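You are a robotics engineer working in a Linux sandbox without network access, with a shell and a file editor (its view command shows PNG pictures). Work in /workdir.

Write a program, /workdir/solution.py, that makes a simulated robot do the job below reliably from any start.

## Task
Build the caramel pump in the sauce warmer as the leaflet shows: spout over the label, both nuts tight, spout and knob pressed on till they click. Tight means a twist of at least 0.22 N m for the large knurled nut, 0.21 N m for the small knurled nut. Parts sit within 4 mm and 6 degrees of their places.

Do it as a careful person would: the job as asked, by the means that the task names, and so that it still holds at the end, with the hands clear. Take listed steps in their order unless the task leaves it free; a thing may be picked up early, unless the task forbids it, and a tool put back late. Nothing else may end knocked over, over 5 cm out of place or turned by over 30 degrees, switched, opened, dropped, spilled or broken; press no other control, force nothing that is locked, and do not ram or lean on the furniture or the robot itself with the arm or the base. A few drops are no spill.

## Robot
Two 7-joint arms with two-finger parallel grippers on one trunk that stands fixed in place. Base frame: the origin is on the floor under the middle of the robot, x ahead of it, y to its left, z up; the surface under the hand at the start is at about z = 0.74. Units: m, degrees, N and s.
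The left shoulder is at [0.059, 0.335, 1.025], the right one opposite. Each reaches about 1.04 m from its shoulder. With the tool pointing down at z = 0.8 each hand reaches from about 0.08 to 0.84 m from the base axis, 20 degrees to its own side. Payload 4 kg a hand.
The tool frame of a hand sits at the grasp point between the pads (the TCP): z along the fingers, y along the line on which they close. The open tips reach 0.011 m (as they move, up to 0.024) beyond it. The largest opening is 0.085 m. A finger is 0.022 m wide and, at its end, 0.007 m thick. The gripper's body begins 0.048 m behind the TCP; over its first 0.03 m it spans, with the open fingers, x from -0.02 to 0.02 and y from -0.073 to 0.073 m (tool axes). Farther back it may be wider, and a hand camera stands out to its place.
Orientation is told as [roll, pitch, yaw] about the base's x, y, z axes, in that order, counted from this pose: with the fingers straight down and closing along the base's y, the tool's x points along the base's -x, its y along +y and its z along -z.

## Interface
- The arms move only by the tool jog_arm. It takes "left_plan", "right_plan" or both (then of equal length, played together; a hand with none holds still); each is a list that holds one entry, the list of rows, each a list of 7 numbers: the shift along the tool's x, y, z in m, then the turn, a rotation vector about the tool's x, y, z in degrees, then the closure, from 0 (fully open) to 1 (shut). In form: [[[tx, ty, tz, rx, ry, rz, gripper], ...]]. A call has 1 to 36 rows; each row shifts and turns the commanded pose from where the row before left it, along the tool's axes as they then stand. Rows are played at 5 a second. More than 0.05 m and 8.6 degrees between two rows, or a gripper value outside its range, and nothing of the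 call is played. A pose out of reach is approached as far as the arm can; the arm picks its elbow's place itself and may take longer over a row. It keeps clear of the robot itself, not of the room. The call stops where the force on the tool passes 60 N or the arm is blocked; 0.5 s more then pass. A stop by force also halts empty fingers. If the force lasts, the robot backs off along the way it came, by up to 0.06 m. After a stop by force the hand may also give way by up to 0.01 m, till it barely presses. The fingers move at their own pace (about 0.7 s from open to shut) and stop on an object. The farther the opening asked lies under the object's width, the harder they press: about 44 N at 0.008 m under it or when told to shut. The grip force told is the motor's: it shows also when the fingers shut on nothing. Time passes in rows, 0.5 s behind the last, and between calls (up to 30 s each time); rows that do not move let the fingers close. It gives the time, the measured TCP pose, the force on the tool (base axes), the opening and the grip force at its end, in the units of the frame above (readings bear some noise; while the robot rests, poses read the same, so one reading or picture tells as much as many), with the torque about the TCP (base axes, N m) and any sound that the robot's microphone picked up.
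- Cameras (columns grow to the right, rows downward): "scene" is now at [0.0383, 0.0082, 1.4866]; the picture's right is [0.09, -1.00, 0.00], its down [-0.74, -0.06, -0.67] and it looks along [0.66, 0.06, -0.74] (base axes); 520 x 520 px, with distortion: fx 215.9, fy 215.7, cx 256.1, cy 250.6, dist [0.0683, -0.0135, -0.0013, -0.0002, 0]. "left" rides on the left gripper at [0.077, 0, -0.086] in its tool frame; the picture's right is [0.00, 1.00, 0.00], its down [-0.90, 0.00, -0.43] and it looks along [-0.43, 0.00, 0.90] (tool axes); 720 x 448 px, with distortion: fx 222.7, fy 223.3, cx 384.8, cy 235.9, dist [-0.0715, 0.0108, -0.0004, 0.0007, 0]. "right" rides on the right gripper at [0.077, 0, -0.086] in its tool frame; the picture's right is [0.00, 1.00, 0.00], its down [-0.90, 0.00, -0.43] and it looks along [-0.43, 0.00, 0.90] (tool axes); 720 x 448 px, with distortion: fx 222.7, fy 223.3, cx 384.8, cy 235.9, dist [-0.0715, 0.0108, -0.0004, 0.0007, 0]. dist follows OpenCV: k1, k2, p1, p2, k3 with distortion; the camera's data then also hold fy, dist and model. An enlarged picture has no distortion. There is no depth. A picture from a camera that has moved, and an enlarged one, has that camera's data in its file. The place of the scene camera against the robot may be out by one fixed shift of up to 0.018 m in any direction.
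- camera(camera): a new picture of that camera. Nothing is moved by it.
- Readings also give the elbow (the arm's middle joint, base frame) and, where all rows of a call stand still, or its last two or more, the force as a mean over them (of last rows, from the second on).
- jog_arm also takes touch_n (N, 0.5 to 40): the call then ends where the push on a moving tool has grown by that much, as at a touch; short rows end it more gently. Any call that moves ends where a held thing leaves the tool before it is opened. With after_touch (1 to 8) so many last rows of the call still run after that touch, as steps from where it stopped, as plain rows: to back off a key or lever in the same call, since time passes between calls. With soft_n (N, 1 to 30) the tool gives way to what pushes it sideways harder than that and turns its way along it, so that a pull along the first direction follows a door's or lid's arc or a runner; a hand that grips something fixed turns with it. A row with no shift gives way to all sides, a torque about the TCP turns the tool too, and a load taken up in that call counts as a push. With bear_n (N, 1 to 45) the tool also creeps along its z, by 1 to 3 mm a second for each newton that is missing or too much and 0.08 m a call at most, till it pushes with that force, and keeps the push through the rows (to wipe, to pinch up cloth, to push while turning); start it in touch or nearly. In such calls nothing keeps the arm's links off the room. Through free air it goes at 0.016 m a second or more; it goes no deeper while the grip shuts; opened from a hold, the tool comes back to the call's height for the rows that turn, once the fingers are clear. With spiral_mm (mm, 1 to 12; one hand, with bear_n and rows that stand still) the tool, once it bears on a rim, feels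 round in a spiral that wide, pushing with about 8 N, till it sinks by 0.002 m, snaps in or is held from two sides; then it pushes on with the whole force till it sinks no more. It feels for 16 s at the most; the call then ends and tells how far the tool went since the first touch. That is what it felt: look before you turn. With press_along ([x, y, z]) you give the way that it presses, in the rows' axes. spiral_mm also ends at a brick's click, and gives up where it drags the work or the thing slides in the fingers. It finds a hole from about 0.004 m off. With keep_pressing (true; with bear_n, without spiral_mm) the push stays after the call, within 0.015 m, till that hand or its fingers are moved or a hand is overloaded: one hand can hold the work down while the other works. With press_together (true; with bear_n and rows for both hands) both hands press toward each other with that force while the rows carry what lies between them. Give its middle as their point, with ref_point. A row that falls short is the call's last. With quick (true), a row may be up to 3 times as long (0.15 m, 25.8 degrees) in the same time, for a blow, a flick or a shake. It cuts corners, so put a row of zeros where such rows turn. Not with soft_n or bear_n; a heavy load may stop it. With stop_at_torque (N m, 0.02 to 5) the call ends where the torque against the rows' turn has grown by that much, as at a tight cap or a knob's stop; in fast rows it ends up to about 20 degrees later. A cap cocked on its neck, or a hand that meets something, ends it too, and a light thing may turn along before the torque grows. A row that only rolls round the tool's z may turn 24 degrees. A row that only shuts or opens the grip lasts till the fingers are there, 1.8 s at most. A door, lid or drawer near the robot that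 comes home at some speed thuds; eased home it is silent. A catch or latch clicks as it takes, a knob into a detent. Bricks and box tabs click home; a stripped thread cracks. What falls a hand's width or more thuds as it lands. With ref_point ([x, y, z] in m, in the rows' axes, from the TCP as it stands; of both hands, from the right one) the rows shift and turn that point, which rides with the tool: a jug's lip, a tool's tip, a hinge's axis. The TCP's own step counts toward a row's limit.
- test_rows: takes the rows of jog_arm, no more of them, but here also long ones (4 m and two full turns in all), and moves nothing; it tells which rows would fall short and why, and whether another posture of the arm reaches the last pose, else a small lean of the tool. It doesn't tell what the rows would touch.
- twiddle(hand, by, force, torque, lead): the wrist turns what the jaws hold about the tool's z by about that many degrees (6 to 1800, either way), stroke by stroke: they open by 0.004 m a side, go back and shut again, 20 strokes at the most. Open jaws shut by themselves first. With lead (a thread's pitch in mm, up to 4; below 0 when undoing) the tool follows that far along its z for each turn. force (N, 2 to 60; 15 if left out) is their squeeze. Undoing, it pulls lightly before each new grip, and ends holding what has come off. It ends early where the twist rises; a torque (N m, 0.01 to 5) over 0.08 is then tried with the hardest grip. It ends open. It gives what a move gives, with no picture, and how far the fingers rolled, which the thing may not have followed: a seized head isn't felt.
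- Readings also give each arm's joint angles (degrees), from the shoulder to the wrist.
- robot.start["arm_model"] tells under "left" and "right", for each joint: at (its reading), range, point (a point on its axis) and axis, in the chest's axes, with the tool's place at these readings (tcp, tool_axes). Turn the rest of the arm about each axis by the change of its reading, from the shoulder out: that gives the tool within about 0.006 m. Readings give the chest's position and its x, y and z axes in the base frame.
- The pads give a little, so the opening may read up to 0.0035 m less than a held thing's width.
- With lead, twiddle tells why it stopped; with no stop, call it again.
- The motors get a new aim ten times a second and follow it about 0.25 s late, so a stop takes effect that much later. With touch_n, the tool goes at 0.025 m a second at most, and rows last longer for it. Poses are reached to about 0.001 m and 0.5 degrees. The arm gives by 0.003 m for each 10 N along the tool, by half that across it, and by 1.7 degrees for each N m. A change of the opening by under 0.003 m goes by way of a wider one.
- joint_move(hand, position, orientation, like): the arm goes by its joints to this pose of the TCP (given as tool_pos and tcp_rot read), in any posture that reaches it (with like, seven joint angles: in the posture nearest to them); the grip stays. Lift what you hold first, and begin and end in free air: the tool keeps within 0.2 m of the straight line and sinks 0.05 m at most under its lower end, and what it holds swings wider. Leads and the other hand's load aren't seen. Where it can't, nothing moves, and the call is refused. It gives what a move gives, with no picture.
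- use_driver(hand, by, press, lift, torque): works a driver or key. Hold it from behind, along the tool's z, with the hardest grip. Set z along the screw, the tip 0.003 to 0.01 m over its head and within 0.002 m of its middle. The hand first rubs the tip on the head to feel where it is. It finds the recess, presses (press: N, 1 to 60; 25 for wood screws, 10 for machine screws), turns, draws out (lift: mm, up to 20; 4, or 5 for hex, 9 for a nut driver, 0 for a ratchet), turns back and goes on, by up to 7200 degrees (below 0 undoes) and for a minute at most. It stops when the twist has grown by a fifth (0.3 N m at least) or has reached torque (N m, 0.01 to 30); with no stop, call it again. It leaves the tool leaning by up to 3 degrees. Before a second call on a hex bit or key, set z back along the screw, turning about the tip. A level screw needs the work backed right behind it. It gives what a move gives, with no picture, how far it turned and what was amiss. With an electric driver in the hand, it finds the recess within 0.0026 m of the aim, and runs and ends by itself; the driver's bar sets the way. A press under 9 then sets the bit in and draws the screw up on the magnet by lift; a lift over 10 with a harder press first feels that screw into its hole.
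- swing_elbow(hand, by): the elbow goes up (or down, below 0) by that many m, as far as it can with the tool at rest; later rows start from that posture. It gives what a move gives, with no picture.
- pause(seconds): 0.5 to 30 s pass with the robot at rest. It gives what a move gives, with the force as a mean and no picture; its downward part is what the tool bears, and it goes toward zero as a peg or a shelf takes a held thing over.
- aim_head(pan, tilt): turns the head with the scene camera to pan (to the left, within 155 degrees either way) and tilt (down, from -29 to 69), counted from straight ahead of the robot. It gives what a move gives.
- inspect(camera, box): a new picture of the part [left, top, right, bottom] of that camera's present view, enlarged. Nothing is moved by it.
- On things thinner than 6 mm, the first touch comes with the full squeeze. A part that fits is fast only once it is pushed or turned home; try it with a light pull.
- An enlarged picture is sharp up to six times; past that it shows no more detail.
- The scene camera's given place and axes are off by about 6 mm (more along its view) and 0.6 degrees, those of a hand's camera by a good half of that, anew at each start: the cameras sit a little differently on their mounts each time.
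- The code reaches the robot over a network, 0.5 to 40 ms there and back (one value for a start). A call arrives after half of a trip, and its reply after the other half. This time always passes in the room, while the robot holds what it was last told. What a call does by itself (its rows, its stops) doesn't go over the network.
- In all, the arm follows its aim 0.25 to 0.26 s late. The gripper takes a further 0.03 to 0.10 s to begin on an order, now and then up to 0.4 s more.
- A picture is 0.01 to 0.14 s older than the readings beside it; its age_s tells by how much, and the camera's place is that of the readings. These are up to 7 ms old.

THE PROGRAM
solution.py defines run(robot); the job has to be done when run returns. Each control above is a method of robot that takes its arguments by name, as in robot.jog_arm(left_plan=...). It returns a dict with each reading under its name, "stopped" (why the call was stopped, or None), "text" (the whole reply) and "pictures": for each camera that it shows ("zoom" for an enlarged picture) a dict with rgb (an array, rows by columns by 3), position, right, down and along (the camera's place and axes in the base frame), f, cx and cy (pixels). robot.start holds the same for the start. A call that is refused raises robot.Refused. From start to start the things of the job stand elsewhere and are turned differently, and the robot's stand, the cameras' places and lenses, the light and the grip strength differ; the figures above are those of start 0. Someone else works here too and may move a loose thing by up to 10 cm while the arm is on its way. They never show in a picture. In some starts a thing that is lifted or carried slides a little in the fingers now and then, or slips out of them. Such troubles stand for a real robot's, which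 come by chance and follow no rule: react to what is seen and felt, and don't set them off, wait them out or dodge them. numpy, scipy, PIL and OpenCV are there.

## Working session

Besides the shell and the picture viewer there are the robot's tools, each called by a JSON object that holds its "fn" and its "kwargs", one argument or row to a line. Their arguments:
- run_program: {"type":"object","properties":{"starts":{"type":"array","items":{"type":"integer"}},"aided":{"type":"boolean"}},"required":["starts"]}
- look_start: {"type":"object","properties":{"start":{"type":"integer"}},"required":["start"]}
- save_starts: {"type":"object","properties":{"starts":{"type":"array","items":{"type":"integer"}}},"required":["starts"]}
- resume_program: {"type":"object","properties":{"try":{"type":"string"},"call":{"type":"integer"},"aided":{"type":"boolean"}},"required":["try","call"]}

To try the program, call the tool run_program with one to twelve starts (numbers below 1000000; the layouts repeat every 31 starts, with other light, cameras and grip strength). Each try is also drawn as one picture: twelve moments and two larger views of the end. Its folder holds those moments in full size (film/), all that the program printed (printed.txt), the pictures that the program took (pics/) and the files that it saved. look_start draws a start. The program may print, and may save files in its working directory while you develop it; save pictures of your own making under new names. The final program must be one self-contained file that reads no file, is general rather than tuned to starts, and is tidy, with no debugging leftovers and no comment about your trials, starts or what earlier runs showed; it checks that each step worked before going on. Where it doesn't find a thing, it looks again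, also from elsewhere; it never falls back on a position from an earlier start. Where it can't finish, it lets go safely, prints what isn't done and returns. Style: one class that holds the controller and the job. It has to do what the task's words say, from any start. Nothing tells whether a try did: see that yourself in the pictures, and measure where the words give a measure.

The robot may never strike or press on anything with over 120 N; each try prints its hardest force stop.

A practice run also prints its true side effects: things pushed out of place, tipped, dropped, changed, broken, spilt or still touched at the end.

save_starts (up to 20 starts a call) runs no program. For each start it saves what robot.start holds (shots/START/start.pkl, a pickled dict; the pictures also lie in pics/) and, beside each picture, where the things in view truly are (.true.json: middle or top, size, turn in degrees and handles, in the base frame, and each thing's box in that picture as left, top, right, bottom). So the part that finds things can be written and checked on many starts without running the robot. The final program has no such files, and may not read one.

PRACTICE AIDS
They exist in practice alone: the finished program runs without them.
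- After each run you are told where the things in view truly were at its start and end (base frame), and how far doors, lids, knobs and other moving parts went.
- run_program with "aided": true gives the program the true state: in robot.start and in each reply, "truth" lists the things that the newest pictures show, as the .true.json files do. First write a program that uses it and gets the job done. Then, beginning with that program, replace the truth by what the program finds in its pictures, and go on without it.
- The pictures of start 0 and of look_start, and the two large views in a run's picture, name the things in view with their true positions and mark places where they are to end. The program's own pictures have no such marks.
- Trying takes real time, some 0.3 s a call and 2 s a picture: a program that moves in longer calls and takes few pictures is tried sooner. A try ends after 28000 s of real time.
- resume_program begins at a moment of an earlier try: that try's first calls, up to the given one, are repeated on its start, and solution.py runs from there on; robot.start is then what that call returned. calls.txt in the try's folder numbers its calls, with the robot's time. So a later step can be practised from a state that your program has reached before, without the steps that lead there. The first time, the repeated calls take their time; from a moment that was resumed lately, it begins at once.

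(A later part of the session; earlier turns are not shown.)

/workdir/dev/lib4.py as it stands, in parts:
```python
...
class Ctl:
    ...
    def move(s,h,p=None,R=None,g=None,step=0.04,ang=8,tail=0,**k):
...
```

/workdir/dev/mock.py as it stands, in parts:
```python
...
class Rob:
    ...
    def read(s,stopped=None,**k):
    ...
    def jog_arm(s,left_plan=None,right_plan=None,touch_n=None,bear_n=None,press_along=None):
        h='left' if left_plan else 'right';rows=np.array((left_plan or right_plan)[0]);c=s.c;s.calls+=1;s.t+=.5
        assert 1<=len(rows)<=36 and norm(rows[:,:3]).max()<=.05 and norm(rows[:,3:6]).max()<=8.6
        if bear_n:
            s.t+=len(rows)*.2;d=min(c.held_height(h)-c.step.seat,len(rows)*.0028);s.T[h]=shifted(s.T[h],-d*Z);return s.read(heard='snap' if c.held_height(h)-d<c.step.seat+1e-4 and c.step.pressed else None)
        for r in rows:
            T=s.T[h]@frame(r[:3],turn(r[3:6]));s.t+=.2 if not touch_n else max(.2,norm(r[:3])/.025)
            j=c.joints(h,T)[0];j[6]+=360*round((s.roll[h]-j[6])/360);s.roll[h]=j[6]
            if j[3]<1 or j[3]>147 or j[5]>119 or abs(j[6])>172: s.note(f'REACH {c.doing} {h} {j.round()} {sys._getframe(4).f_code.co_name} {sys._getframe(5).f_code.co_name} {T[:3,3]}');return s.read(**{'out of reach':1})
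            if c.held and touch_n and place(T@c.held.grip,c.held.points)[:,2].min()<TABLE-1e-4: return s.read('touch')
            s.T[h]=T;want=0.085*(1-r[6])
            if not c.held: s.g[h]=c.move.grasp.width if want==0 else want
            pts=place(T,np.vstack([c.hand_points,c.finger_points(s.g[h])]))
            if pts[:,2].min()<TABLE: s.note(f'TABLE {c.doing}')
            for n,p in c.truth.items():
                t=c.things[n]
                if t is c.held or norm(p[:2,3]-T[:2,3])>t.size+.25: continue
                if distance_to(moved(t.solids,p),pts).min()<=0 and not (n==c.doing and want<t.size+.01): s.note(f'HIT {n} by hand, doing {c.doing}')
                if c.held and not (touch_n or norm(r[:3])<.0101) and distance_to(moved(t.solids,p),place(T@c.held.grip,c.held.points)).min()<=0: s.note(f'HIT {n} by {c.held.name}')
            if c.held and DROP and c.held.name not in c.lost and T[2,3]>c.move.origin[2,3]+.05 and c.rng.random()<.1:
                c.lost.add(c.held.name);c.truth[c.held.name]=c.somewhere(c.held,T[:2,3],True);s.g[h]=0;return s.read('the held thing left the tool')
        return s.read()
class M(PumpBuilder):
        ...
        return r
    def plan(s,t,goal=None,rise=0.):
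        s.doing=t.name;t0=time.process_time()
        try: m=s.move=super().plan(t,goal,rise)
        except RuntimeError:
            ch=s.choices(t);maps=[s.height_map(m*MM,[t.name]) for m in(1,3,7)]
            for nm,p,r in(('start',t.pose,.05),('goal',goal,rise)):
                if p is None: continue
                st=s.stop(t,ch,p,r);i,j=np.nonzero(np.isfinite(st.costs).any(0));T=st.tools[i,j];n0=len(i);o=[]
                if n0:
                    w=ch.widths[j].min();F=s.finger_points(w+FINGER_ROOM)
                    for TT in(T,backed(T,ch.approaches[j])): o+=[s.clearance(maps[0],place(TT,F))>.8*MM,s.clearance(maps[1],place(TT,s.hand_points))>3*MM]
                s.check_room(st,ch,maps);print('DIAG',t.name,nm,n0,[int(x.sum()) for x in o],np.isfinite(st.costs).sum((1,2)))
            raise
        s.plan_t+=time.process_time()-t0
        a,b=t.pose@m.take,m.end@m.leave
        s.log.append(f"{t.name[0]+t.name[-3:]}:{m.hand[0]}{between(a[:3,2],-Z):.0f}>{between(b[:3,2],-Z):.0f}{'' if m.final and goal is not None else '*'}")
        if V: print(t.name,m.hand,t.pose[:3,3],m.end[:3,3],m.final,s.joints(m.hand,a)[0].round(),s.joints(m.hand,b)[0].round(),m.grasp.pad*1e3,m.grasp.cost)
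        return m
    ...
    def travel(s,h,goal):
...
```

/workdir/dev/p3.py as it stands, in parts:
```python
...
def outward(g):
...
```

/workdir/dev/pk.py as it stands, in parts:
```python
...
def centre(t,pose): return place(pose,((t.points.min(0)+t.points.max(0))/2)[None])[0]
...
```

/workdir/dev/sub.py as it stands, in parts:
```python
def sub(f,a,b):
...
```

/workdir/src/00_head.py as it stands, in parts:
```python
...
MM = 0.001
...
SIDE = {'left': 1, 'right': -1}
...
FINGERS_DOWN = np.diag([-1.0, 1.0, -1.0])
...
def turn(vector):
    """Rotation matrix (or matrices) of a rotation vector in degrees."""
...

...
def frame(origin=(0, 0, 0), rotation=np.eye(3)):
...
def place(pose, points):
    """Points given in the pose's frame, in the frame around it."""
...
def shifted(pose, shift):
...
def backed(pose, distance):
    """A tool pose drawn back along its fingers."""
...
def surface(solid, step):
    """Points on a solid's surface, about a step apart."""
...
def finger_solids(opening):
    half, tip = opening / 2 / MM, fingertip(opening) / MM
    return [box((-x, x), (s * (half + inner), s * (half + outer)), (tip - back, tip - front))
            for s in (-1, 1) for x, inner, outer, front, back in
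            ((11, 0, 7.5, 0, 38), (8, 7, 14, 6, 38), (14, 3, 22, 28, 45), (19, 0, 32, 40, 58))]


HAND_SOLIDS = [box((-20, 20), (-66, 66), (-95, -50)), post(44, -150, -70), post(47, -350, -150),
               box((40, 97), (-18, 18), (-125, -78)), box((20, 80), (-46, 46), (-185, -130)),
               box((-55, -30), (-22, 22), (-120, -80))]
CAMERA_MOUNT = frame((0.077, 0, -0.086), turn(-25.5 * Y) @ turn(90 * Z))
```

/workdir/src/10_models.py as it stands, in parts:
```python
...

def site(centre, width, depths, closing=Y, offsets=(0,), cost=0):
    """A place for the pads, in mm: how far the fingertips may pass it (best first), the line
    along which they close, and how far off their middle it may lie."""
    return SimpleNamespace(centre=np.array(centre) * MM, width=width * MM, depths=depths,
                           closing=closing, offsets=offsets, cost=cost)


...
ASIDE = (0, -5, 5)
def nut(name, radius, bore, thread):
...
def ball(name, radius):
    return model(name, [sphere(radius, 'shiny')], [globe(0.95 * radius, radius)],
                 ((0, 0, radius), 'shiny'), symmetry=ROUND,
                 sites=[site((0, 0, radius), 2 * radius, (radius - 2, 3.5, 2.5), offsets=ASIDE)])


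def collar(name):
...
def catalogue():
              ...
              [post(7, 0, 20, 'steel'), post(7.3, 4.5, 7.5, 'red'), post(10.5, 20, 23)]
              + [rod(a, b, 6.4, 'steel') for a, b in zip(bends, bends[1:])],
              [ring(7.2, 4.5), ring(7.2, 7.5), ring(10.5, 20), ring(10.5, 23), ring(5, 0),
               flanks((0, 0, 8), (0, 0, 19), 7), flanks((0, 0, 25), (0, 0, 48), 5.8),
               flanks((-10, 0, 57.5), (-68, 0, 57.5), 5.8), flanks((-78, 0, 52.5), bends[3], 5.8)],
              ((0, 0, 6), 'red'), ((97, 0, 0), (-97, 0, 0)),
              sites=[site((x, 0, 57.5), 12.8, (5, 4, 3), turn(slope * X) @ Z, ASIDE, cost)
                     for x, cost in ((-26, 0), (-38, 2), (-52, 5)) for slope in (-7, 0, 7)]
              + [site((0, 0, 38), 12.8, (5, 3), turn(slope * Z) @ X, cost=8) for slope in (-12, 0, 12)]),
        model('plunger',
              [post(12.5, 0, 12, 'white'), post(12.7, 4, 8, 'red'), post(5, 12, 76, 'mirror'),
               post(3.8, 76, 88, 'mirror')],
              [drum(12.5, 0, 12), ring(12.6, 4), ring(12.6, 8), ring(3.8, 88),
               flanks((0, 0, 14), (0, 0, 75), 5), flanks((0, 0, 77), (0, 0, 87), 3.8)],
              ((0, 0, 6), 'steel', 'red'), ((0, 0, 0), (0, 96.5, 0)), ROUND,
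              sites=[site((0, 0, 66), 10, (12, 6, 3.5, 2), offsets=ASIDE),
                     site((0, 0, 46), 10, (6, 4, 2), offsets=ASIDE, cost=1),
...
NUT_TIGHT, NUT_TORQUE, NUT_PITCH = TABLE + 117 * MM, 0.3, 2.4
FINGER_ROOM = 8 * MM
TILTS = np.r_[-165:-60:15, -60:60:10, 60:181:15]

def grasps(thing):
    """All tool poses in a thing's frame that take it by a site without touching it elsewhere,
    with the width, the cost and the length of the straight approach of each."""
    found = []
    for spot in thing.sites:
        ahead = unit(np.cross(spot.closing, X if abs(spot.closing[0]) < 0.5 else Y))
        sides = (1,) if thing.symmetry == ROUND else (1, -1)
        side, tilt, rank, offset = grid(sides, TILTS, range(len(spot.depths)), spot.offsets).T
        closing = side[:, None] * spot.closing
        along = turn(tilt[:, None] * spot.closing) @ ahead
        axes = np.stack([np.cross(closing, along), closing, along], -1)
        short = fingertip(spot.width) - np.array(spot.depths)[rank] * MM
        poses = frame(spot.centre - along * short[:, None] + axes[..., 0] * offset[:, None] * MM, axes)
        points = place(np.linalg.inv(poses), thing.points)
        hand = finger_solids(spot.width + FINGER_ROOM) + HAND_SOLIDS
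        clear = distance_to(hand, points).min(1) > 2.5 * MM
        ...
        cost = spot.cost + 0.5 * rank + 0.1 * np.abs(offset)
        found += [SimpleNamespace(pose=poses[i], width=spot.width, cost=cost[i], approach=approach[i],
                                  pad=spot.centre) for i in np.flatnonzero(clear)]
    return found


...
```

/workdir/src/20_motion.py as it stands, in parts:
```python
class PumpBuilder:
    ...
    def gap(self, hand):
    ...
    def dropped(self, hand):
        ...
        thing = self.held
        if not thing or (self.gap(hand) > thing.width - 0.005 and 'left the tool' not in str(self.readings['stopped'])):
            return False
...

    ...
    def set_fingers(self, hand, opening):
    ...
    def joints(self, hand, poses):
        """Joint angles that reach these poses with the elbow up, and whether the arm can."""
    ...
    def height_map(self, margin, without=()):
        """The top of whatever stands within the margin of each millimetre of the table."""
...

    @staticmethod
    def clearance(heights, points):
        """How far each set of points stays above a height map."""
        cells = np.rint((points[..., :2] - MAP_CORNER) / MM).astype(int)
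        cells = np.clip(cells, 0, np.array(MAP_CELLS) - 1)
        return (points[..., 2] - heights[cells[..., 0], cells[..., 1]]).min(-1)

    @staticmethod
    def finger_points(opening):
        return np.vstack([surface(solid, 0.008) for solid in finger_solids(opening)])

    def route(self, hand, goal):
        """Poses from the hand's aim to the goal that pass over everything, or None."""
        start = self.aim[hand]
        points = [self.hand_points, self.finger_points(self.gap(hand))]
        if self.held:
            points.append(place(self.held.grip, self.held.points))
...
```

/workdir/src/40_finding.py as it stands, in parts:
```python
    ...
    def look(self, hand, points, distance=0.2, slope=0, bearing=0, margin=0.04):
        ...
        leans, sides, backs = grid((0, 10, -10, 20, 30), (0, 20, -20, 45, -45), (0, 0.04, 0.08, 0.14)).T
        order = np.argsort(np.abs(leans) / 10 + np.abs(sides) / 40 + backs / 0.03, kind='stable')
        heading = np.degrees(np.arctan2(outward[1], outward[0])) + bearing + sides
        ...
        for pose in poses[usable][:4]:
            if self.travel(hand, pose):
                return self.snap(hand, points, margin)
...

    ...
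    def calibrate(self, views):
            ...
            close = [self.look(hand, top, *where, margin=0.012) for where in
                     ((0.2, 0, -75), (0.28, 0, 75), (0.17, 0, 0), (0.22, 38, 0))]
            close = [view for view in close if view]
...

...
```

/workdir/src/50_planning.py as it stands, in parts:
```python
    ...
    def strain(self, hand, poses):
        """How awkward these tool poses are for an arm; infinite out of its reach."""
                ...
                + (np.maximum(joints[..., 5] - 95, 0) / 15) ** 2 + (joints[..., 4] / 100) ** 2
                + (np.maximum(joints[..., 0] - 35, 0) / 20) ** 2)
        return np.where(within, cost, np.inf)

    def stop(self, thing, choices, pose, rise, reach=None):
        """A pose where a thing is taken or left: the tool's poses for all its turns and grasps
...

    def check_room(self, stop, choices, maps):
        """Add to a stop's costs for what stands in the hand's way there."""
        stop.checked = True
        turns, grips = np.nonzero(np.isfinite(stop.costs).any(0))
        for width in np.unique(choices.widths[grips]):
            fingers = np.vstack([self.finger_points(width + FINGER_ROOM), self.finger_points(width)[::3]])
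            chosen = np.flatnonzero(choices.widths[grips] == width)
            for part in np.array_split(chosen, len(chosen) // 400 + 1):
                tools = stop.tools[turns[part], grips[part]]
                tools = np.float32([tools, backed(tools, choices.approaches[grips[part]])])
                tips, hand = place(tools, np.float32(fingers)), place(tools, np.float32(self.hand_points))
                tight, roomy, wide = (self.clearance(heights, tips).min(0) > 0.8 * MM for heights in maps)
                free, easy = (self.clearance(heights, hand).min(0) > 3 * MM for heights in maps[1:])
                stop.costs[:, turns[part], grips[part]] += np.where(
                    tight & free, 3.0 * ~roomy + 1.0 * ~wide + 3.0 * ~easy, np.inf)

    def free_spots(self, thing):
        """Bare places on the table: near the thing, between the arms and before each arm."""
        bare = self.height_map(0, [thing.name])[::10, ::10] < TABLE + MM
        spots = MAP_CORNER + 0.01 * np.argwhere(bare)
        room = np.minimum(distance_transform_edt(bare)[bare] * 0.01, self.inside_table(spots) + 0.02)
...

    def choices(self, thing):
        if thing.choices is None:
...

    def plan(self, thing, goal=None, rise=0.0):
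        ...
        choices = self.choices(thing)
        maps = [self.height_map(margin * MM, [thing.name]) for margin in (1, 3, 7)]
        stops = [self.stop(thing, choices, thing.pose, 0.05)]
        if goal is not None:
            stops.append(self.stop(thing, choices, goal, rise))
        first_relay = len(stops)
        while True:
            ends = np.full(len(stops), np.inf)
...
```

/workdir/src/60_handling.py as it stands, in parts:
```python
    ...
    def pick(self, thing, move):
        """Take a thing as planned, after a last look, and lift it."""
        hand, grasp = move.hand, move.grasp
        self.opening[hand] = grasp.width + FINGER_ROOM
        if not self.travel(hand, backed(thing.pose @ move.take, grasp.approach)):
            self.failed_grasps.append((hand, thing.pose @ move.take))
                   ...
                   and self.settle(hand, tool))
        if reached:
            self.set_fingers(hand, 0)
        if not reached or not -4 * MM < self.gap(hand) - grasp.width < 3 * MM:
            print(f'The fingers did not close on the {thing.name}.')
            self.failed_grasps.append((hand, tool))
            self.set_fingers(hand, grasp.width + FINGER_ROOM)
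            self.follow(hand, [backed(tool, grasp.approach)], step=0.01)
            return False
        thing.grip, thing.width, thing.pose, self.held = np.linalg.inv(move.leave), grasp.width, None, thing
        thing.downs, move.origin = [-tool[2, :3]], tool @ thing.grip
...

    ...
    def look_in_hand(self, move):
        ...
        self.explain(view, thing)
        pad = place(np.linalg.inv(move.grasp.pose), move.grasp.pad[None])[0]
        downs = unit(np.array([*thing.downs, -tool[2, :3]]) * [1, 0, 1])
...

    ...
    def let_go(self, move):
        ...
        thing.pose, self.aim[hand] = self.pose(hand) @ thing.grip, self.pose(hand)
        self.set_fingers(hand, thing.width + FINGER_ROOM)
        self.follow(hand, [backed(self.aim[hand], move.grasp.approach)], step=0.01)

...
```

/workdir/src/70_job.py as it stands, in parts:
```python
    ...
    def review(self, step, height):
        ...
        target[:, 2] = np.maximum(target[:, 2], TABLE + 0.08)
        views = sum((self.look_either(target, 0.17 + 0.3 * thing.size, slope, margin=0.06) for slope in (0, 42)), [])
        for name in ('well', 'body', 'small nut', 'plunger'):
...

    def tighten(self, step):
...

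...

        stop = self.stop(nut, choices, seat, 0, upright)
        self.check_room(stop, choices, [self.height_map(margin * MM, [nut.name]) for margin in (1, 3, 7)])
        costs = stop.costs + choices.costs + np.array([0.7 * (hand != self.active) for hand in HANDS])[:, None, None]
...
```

{"fn": "run_program", "kwargs": {
  "starts": [14,45],
  "aided": true
}}

```text
start 14: the program ran to its end; ended at 88 s after 51 calls; force stops 0; side effects: none; picture: runs/023_start14/film.png
truly, at the start (base frame, m): sauce well middle [0.394, -0.076, 0.787], turned -118.0 degrees; pump body middle [0.665, 0.231, 0.796], turned 166.0 degrees; large valve ball middle [0.657, -0.069, 0.761], turned 60.0 degrees; small valve ball middle [0.589, -0.231, 0.746], turned -99.0 degrees; pump spring middle [0.816, -0.297, 0.767], turned -176.0 degrees; pump plunger middle [0.789, -0.218, 0.784], turned -174.0 degrees; pump cover middle [0.487, 0.367, 0.745], turned -50.0 degrees; portion collar middle [0.429, -0.228, 0.746], turned -82.0 degrees; portion collar middle [0.753, -0.408, 0.746], turned -132.0 degrees; large knurled nut middle [0.859, -0.095, 0.749], turned -150.0 degrees; small knurled nut middle [0.593, -0.529, 0.749], turned -34.0 degrees; pump spout middle [0.692, -0.204, 0.749], turned -148.0 degrees; brown pump knob middle [0.641, -0.372, 0.752], turned 34.0 degrees; drying board middle [0.525, -0.325, 0.753], turned -90.0 degrees
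truly, at the end (base frame, m): sauce well middle [0.394, -0.076, 0.787], turned -118.0 degrees; pump body middle [0.665, 0.231, 0.796], turned 166.0 degrees; large valve ball middle [0.657, -0.069, 0.761], turned 60.0 degrees; small valve ball middle [0.589, -0.231, 0.746], turned -99.0 degrees; pump spring middle [0.816, -0.297, 0.767], turned -176.0 degrees; pump plunger middle [0.789, -0.218, 0.784], turned -174.0 degrees; pump cover middle [0.487, 0.367, 0.745], turned -50.0 degrees; portion collar middle [0.429, -0.228, 0.746], turned -82.0 degrees; portion collar middle [0.753, -0.408, 0.746], turned -132.0 degrees; large knurled nut middle [0.859, -0.095, 0.749], turned -150.0 degrees; small knurled nut middle [0.593, -0.529, 0.749], turned -34.0 degrees; pump spout middle [0.692, -0.204, 0.749], turned -148.0 degrees; brown pump knob middle [0.641, -0.372, 0.752], turned 34.0 degrees; leaflet middle [0.833, 0.205, 0.873], turned -86.0 degrees; drying board middle [0.525, -0.325, 0.753], turned -90.0 degrees

start 45: the program ran to its end; ended at 92 s after 51 calls; force stops 0; side effects: none; picture: runs/023_start45/film.png
truly, at the start (base frame, m): sauce well middle [0.394, -0.076, 0.787], turned -118.0 degrees; pump body middle [0.665, 0.231, 0.796], turned 166.0 degrees; large valve ball middle [0.657, -0.069, 0.761], turned 60.0 degrees; small valve ball middle [0.589, -0.231, 0.746], turned -99.0 degrees; pump spring middle [0.816, -0.297, 0.767], turned -176.0 degrees; pump plunger middle [0.789, -0.218, 0.784], turned -174.0 degrees; pump cover middle [0.487, 0.366, 0.745], turned -50.0 degrees; portion collar middle [0.429, -0.228, 0.746], turned -82.0 degrees; portion collar middle [0.753, -0.408, 0.746], turned -132.0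 degrees; large knurled nut middle [0.859, -0.095, 0.749], turned -150.0 degrees; small knurled nut middle [0.593, -0.529, 0.749], turned -34.0 degrees; pump spout middle [0.692, -0.204, 0.749], turned -148.0 degrees; brown pump knob middle [0.641, -0.373, 0.752], turned 34.0 degrees; drying board middle [0.525, -0.325, 0.753], turned -90.0 degrees; leaflet middle [0.833, 0.205, 0.873], turned -86.0 degrees
truly, at the end (base frame, m): sauce well middle [0.394, -0.076, 0.787], turned -118.0 degrees; pump body middle [0.665, 0.231, 0.796], turned 166.0 degrees; large valve ball middle [0.657, -0.069, 0.761], turned 60.0 degrees; small valve ball middle [0.589, -0.231, 0.746], turned -99.0 degrees; pump spring middle [0.816, -0.297, 0.767], turned -176.0 degrees; pump plunger middle [0.789, -0.218, 0.784], turned -174.0 degrees; pump cover middle [0.487, 0.366, 0.745], turned -50.0 degrees; portion collar middle [0.429, -0.228, 0.746], turned -82.0 degrees; portion collar middle [0.753, -0.408, 0.746], turned -132.0 degrees; large knurled nut middle [0.859, -0.095, 0.749], turned -150.0 degrees; small knurled nut middle [0.593, -0.529, 0.749], turned -34.0 degrees; pump spout middle [0.692, -0.204, 0.749], turned -148.0 degrees; brown pump knob middle [0.641, -0.373, 0.752], turned 34.0 degrees; leaflet middle [0.833, 0.205, 0.873], turned -86.0 degrees; drying board middle [0.525, -0.325, 0.753], turned -90.0 degrees
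```

```bash
cd /workdir/runs; paste 023_start14/log.txt 023_start45/log.txt
```

```text
gap 0.026	gap 0.0258
3 3.3 5.9 [-0.4, 0.8, 1.0]	3 2.8 10.7 [-0.1, 0.7, 0.1]
7 6.4 9.8 [0.3, 1.2, 0.6]	7 6.8 11.1 [0.4, 0.7, -1.0]
12 12.9 13.0 [0.1, 0.9, 0.0]	12 12.8 10.8 [-0.4, 1.6, -0.2]
17 17.5 13.5 [0.3, 0.5, 0.0]	17 16.8 10.8 [-0.2, 1.0, -0.1]
22 22.1 13.6 [0.3, -0.1, -0.6]	22 21.9 11.3 [0.1, 0.2, 0.4]
27 26.7 13.5 [-0.8, -0.9, -0.9]	27 27.4 11.2 [-0.1, 0.3, -0.5]
32 31.2 13.6 [0.2, 0.7, -0.9]	32 33.0 11.1 [0.3, 0.1, -1.0]
37 37.0 14.4 [0.2, 0.7, 0.0]	37 35.7 11.1 [0.7, 0.1, -0.2]
42 41.1 17.8 [-0.7, 0.0, 1.0]	42 41.5 11.6 [0.2, -0.4, 0.7]
47 44.4 24.5 [0.7, -0.4, 0.6]	47 48.3 13.5 [-0.2, 0.2, 0.1]
52 52.4 31.7 [-0.4, 0.3, 0.6]	52 51.8 13.8 [1.1, 0.2, -0.3]
58 58.7 34.8 [0.3, 0.9, -0.1]	58 58.4 13.9 [1.5, 0.1, 0.5]
64 63.6 37.6 [-0.6, 0.8, 0.3]	64 63.7 13.8 [0.4, 0.0, 0.0]
70 69.7 40.1 [-0.7, 0.7, -0.1]	70 69.8 17.4 [0.3, 0.1, 0.1]
76 76.5 43.5 [-0.1, 0.1, 0.2]	76 75.0 17.5 [-0.7, 0.7, 0.2]
```

```bash
cd /workdir/dev
python3 - <<'E'
from sub import sub
sub('00_head.py','((11, 0, 7.5, 0, 38), (8, 7, 14, 6, 38), (14, 3, 22, 28, 45), (19, 0, 32, 40, 58))]','((11, 0, 7.5, 0, 38), (8, 7, 14, 8, 38), (14, 0, 22, 37, 46), (14, 0, 32, 44, 56), (18, 0, 40, 56, 70))]')
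sub('10_models.py','''def site(centre, width, depths, closing=Y, offsets=(0,), cost=0):
    """A place for the pads, in mm: how far the fingertips may pass it (best first), the line
    along which they close, and how far off their middle it may lie."""
    return SimpleNamespace(centre=np.array(centre) * MM, width=width * MM, depths=depths,
                           closing=closing, offsets=offsets, cost=cost)
''','''def site(centre, width, depths, closing=Y, offsets=(0,), cost=0, pinch=False):
    """A place for the pads, in mm: how far the fingertips may pass it (best first), the line
    along which they close, and how far off their middle it may lie. A pinch is a light hold with
    the very tips, only good for getting a thing out of a corner."""
    return SimpleNamespace(centre=np.array(centre) * MM, width=width * MM, depths=depths,
                           closing=closing, offsets=offsets, cost=cost, pinch=pinch,
                           opening=(width + (4 if pinch else 8)) * MM)
''')
sub('10_models.py','''                 sites=[site((0, 0, radius), 2 * radius, (radius - 2, 3.5, 2.5), offsets=ASIDE)])''','''                 sites=[site((0, 0, radius), 2 * radius, (radius - 2, 3.5, 2.5), offsets=ASIDE)]
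                 + [site((0, 0, radius), 2 * radius, (2.5, 1, -0.5), turn(slope * X) @ Y, ASIDE, 3, True)
                    for slope in (0, 10, 19, 28)])''')
sub('10_models.py','FINGER_ROOM = 8 * MM\n','')
sub('10_models.py','finger_solids(spot.width + FINGER_ROOM) + HAND','finger_solids(spot.opening) + HAND')
sub('10_models.py','''        found += [SimpleNamespace(pose=poses[i], width=spot.width, cost=cost[i], approach=approach[i],
                                  pad=spot.centre) for i in np.flatnonzero(clear)]''','''        found += [SimpleNamespace(pose=poses[i], site=spot, cost=cost[i], approach=approach[i])
                  for i in np.flatnonzero(clear)]''')
sub('10_models.py','with the width, the cost and','with the site, the cost and')
sub('10_models.py','''[site((0, 0, 38), 12.8, (5, 3), turn(slope * Z) @ X, cost=8) for slope in (-12, 0, 12)]''','''[site((0, 0, 40), 12.8, (5, 3), turn(slope * Z) @ X, ASIDE, 8) for slope in (-12, 0, 12)]''')
s=open('/workdir/src/50_planning.py').read()
a=s.index('    def check_room');b=s.index('    def free_spots')
s=s[:a]+'''    def check_room(self, stop, choices, maps):
        """Add to a stop's costs for what stands in the hand's way there."""
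        stop.checked = True
        turns, grips = np.nonzero(np.isfinite(stop.costs).any(0))
        for opening in np.unique(choices.openings[grips]):
            chosen = np.flatnonzero(choices.openings[grips] == opening)
            width = choices.grasps[grips[chosen[0]]].site.width
            fingers = np.float32(np.vstack([self.finger_points(opening), self.finger_points(width)[::3]]))
            for part in np.array_split(chosen, len(chosen) // 300 + 1):
                tools, way = stop.tools[turns[part], grips[part]], choices.approaches[grips[part]]
                tools = np.float32([backed(tools, share * way) for share in (0, 0.4, 1)])
                tips = self.clearance(maps, place(tools, fingers)).min(1) < 0.8 * MM
                hand = self.clearance(maps, place(tools[::2], np.float32(self.hand_points))).min(1) < 2 * MM
                cost = [8, 3, 1] @ tips[1:] + [8, 3] @ hand[2:]
                stop.costs[:, turns[part], grips[part]] += np.where(tips[0] | hand[1], np.inf, cost)

    def room_maps(self, thing):
        return np.array([self.height_map(margin * MM, [thing.name]) for margin in (0, 1, 3, 7)])

'''+s[b:]
a=s.index('    def choices');b=s.index('    def plan')
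s=s[:a]+'''    @staticmethod
    def choices(thing):
        """A thing's grasps as arrays, with the corners of the hand that may come lowest in each."""
        if thing.choices is None:
            found = grasps(thing)
            openings = np.array([grasp.site.opening for grasp in found])
            corners = {opening: np.vstack([surface(solid, 1) for solid in finger_solids(opening) + HAND_SOLIDS[::3]])
                       for opening in set(openings)}
            thing.choices = SimpleNamespace(
                grasps=found, openings=openings, corners=np.array([corners[opening] for opening in openings]),
                poses=np.array([grasp.pose for grasp in found]), costs=np.array([grasp.cost for grasp in found]),
                approaches=np.array([grasp.approach for grasp in found]),
                pinches=np.array([grasp.site.pinch for grasp in found]))
        return thing.choices

'''+s[b:]
s=s.replace("maps = [self.height_map(margin * MM, [thing.name]) for margin in (1, 3, 7)]","maps = self.room_maps(thing)")
s=s.replace('''            stops.append(self.stop(thing, choices, goal, rise))
''','''            stops.append(self.stop(thing, choices, goal, rise))
            stops[1].costs[..., choices.pinches] = np.inf
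''')
s=s.replace('''                + (np.maximum(joints[..., 0] - 35, 0) / 20) ** 2)''','''                + (np.maximum(joints[..., 0] - 35, 0) / 20) ** 2 + (np.maximum(28 - joints[..., 5], 0) / 10) ** 2)''')
open('/workdir/src/50_planning.py','w').write(s)
sub('20_motion.py','heights[cells[..., 0], cells[..., 1]]).min(-1)','heights[..., cells[..., 0], cells[..., 1]]).min(-1)')
sub('20_motion.py','''"""How far each set of points stays above a height map."""''','''"""How far each set of points stays above a height map, or above each of several."""''')
sub('20_motion.py',"(self.gap(hand) > thing.width - 0.005 and 'left","(self.gap(hand) > thing.least_gap and 'left")
s=open('/workdir/src/60_handling.py').read()
s=s.replace('''        hand, grasp = move.hand, move.grasp
        self.opening[hand] = grasp.width + FINGER_ROOM
''','''        hand, grasp, spot = move.hand, move.grasp, move.grasp.site
        self.opening[hand] = spot.opening
''').replace('''        if reached:
            self.set_fingers(hand, 0)
        if not reached or not -4 * MM < self.gap(hand) - grasp.width < 3 * MM:''','''        asked = spot.width - 3.5 * MM if spot.pinch else 0
        thing.least_gap = max(spot.width - 4 * MM, asked + 0.5 * MM)
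        if reached:
            self.set_fingers(hand, asked)
        if not reached or not thing.least_gap < self.gap(hand) < spot.width + 3 * MM:''').replace("self.set_fingers(hand, grasp.width + FINGER_ROOM)","self.set_fingers(hand, spot.opening)")
s=s.replace("thing.grip, thing.width, thing.pose, self.held = np.linalg.inv(move.leave), grasp.width, None, thing","thing.grip, thing.pose, self.held = np.linalg.inv(move.leave), None, thing")
s=s.replace("move.grasp.pad[None]","move.grasp.site.centre[None]").replace("self.set_fingers(hand, thing.width + FINGER_ROOM)","self.set_fingers(hand, move.grasp.site.opening)")
open('/workdir/src/60_handling.py','w').write(s)
sub('70_job.py',"[self.height_map(margin * MM, [nut.name]) for margin in (1, 3, 7)]","self.room_maps(nut)")
sub('70_job.py',"grasp.width + FINGER_ROOM","grasp.site.opening")
sub('70_job.py',"0.17 + 0.3 * thing.size, slope, margin=0.06) for slope in (0, 42)), [])","0.17 + 0.3 * thing.size, *side, margin=0.06)\n                     for side in ((0, 0), (40, 55))), [])")
s=open('/workdir/src/40_finding.py').read()
a=s.index("        order = np.argsort(np.abs(leans)");b=s.index("            if self.travel(hand, pose):")
s=s[:a]+'''        heading = np.degrees(np.arctan2(outward[1], outward[0])) - SIDE[hand] * bearing + sides
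        axes = (turn(heading[:, None] * Z) @ turn(-(slope + 12 + leans)[:, None] * Y)
                @ turn(180 * Z) @ FINGERS_DOWN)
        eyes = target - (distance + backs)[:, None] * (axes @ turn(-12 * Y) @ Z)
        poses = frame(eyes - axes @ CAMERA_MOUNT[:3, 3], axes)
        outer = np.vstack([self.hand_points, self.finger_points(self.gap(hand))])
        costs = np.abs(leans) / 10 + np.abs(sides) / 40 + backs / 0.03 + self.strain(hand, shifted(poses, 0.02 * Z))
        costs[self.clearance(self.height_map(0.02), place(poses, outer)) < 0.02] = np.inf
        for pose in poses[np.argsort(costs)[:min(4, np.isfinite(costs).sum())]]:
'''+s[b:]
s=s.replace("(0.22, 38, 0))","(0.22, 38, 55))")
open('/workdir/src/40_finding.py','w').write(s)
for f in('mock.py','log.py'):
    s=open(f).read()
    s=s.replace("m.grasp.pad","m.grasp.site.centre").replace("c.move.grasp.width if want==0 else want","max(want,c.move.grasp.site.width) if c.move and want<c.move.grasp.site.width and sys._getframe(3).f_code.co_name=='set_fingers' else want")
    s=s.replace("maps=[s.height_map(m*MM,[t.name]) for m in(1,3,7)]","maps=s.room_maps(t)").replace("w=ch.widths[j].min();F=s.finger_points(w+FINGER_ROOM)","F=s.finger_points(ch.openings[j].min())")
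    s=s.replace("{'' if m.final and goal","{'p' if m.grasp.site.pinch else ''}{'' if m.final and goal")
    open(f,'w').write(s)
E
(timeout 560 python3 mock.py 1 2 5 12 21 > /tmp/m1.txt 2>&1 &) ; timeout 560 python3 mock.py 13 14 16 20 3 > /tmp/m2.txt 2>&1; sleep 15; cat /tmp/m1.txt /tmp/m2.txt | sed 's/Stopped[^]]*//' | cut -c1-420
```

```text
1 well:l20>20 body:r0>0 sall:r0>0 lall:r30>30 sing:r10>10 pger:r10>10 cver:l20>20 snut:r0>0 lnut:r30>30 sout:r0>0* sout:l7>90 flar:r15>15 slar:r0>0 knob:r10>10 | 759s 254c 92p plan31s  ['TABLE cover']
2  | 87s 24c 21p plan0s ['DIAG large ball start 1842 [0, 553, 186, 1356] [0 0]', '] 
5 well:l10>10 body:l30>30 sall:r0>0 lall:r10>10 sing:r15>75 pger:r10>10 cver:l10>10 snut:r0>0 lnut:r10>10 sout:r0>0* sout:l7>90 flar:r10>10 slar:r15>15 knob:r10>10 | 770s 257c 95p plan29s  ['TABLE cover']
12 well:l0>0 body:l0>0 sall:r20>20 lall:r10>10 sing:r10>10 pger:r10>10 cver:l10>10 snut:l10>10 lnut:l10>10 sout:r0>0* sout:l7>90 flar:r10>10 slar:r10>10 knob:r10>10 | 755s 256c 93p plan34s  ['TABLE cover']
13 well:l0>0 body:l0>0 sall:r10>10 lall:l20>20 sing:l0>0 pger:l0>0 cver:l0>0 snut:l20>20 lnut:r20>20 sout:r30>30* sout:l7>90 flar:l10>10 slar:l0>0 knob:l10>10 | 819s 264c 96p plan34s  
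14  | 88s 24c 21p plan0s ['DIAG large ball start 1994 [0, 604, 2, 1512] [0 0]', '] 
16 well:l0>0 body:l15>15 sall:r0>0 lall:r0>0 sing:r0>0 pger:r0>0 cver:l0>0 snut:r0>0 lnut:r0>0 sout:r0>0* sout:l7>90 flar:r0>0 | 696s 225c 83p plan29s ['DIAG second collar start 573 [4, 3, 70, 219] [0 0]', 'DIAG second collar goal 4078 [3760, 3667, 3946, 3864] [1816 2688]', '] 
20 well:l10>10 body:r30>30 sall:r0>0 lall:l10>10 sing:r20>20 | 259s 104c 47p plan8s ['DIAG plunger start 210 [0, 30, 36, 166] [0 0]', 'DIAG plunger goal 5434 [4361, 5103, 5197, 5265] [2103 3004]', '] 
3 well:l0>0 body:l15>15 sall:l0>0 lall:r0>0 sing:r10>10 pger:r10>10 cver:l0>0 snut:l0>0 lnut:r10>10 sout:l15>97 flar:r0>0 slar:r0>0 knob:r10>10 | 747s 245c 90p plan31s  
```

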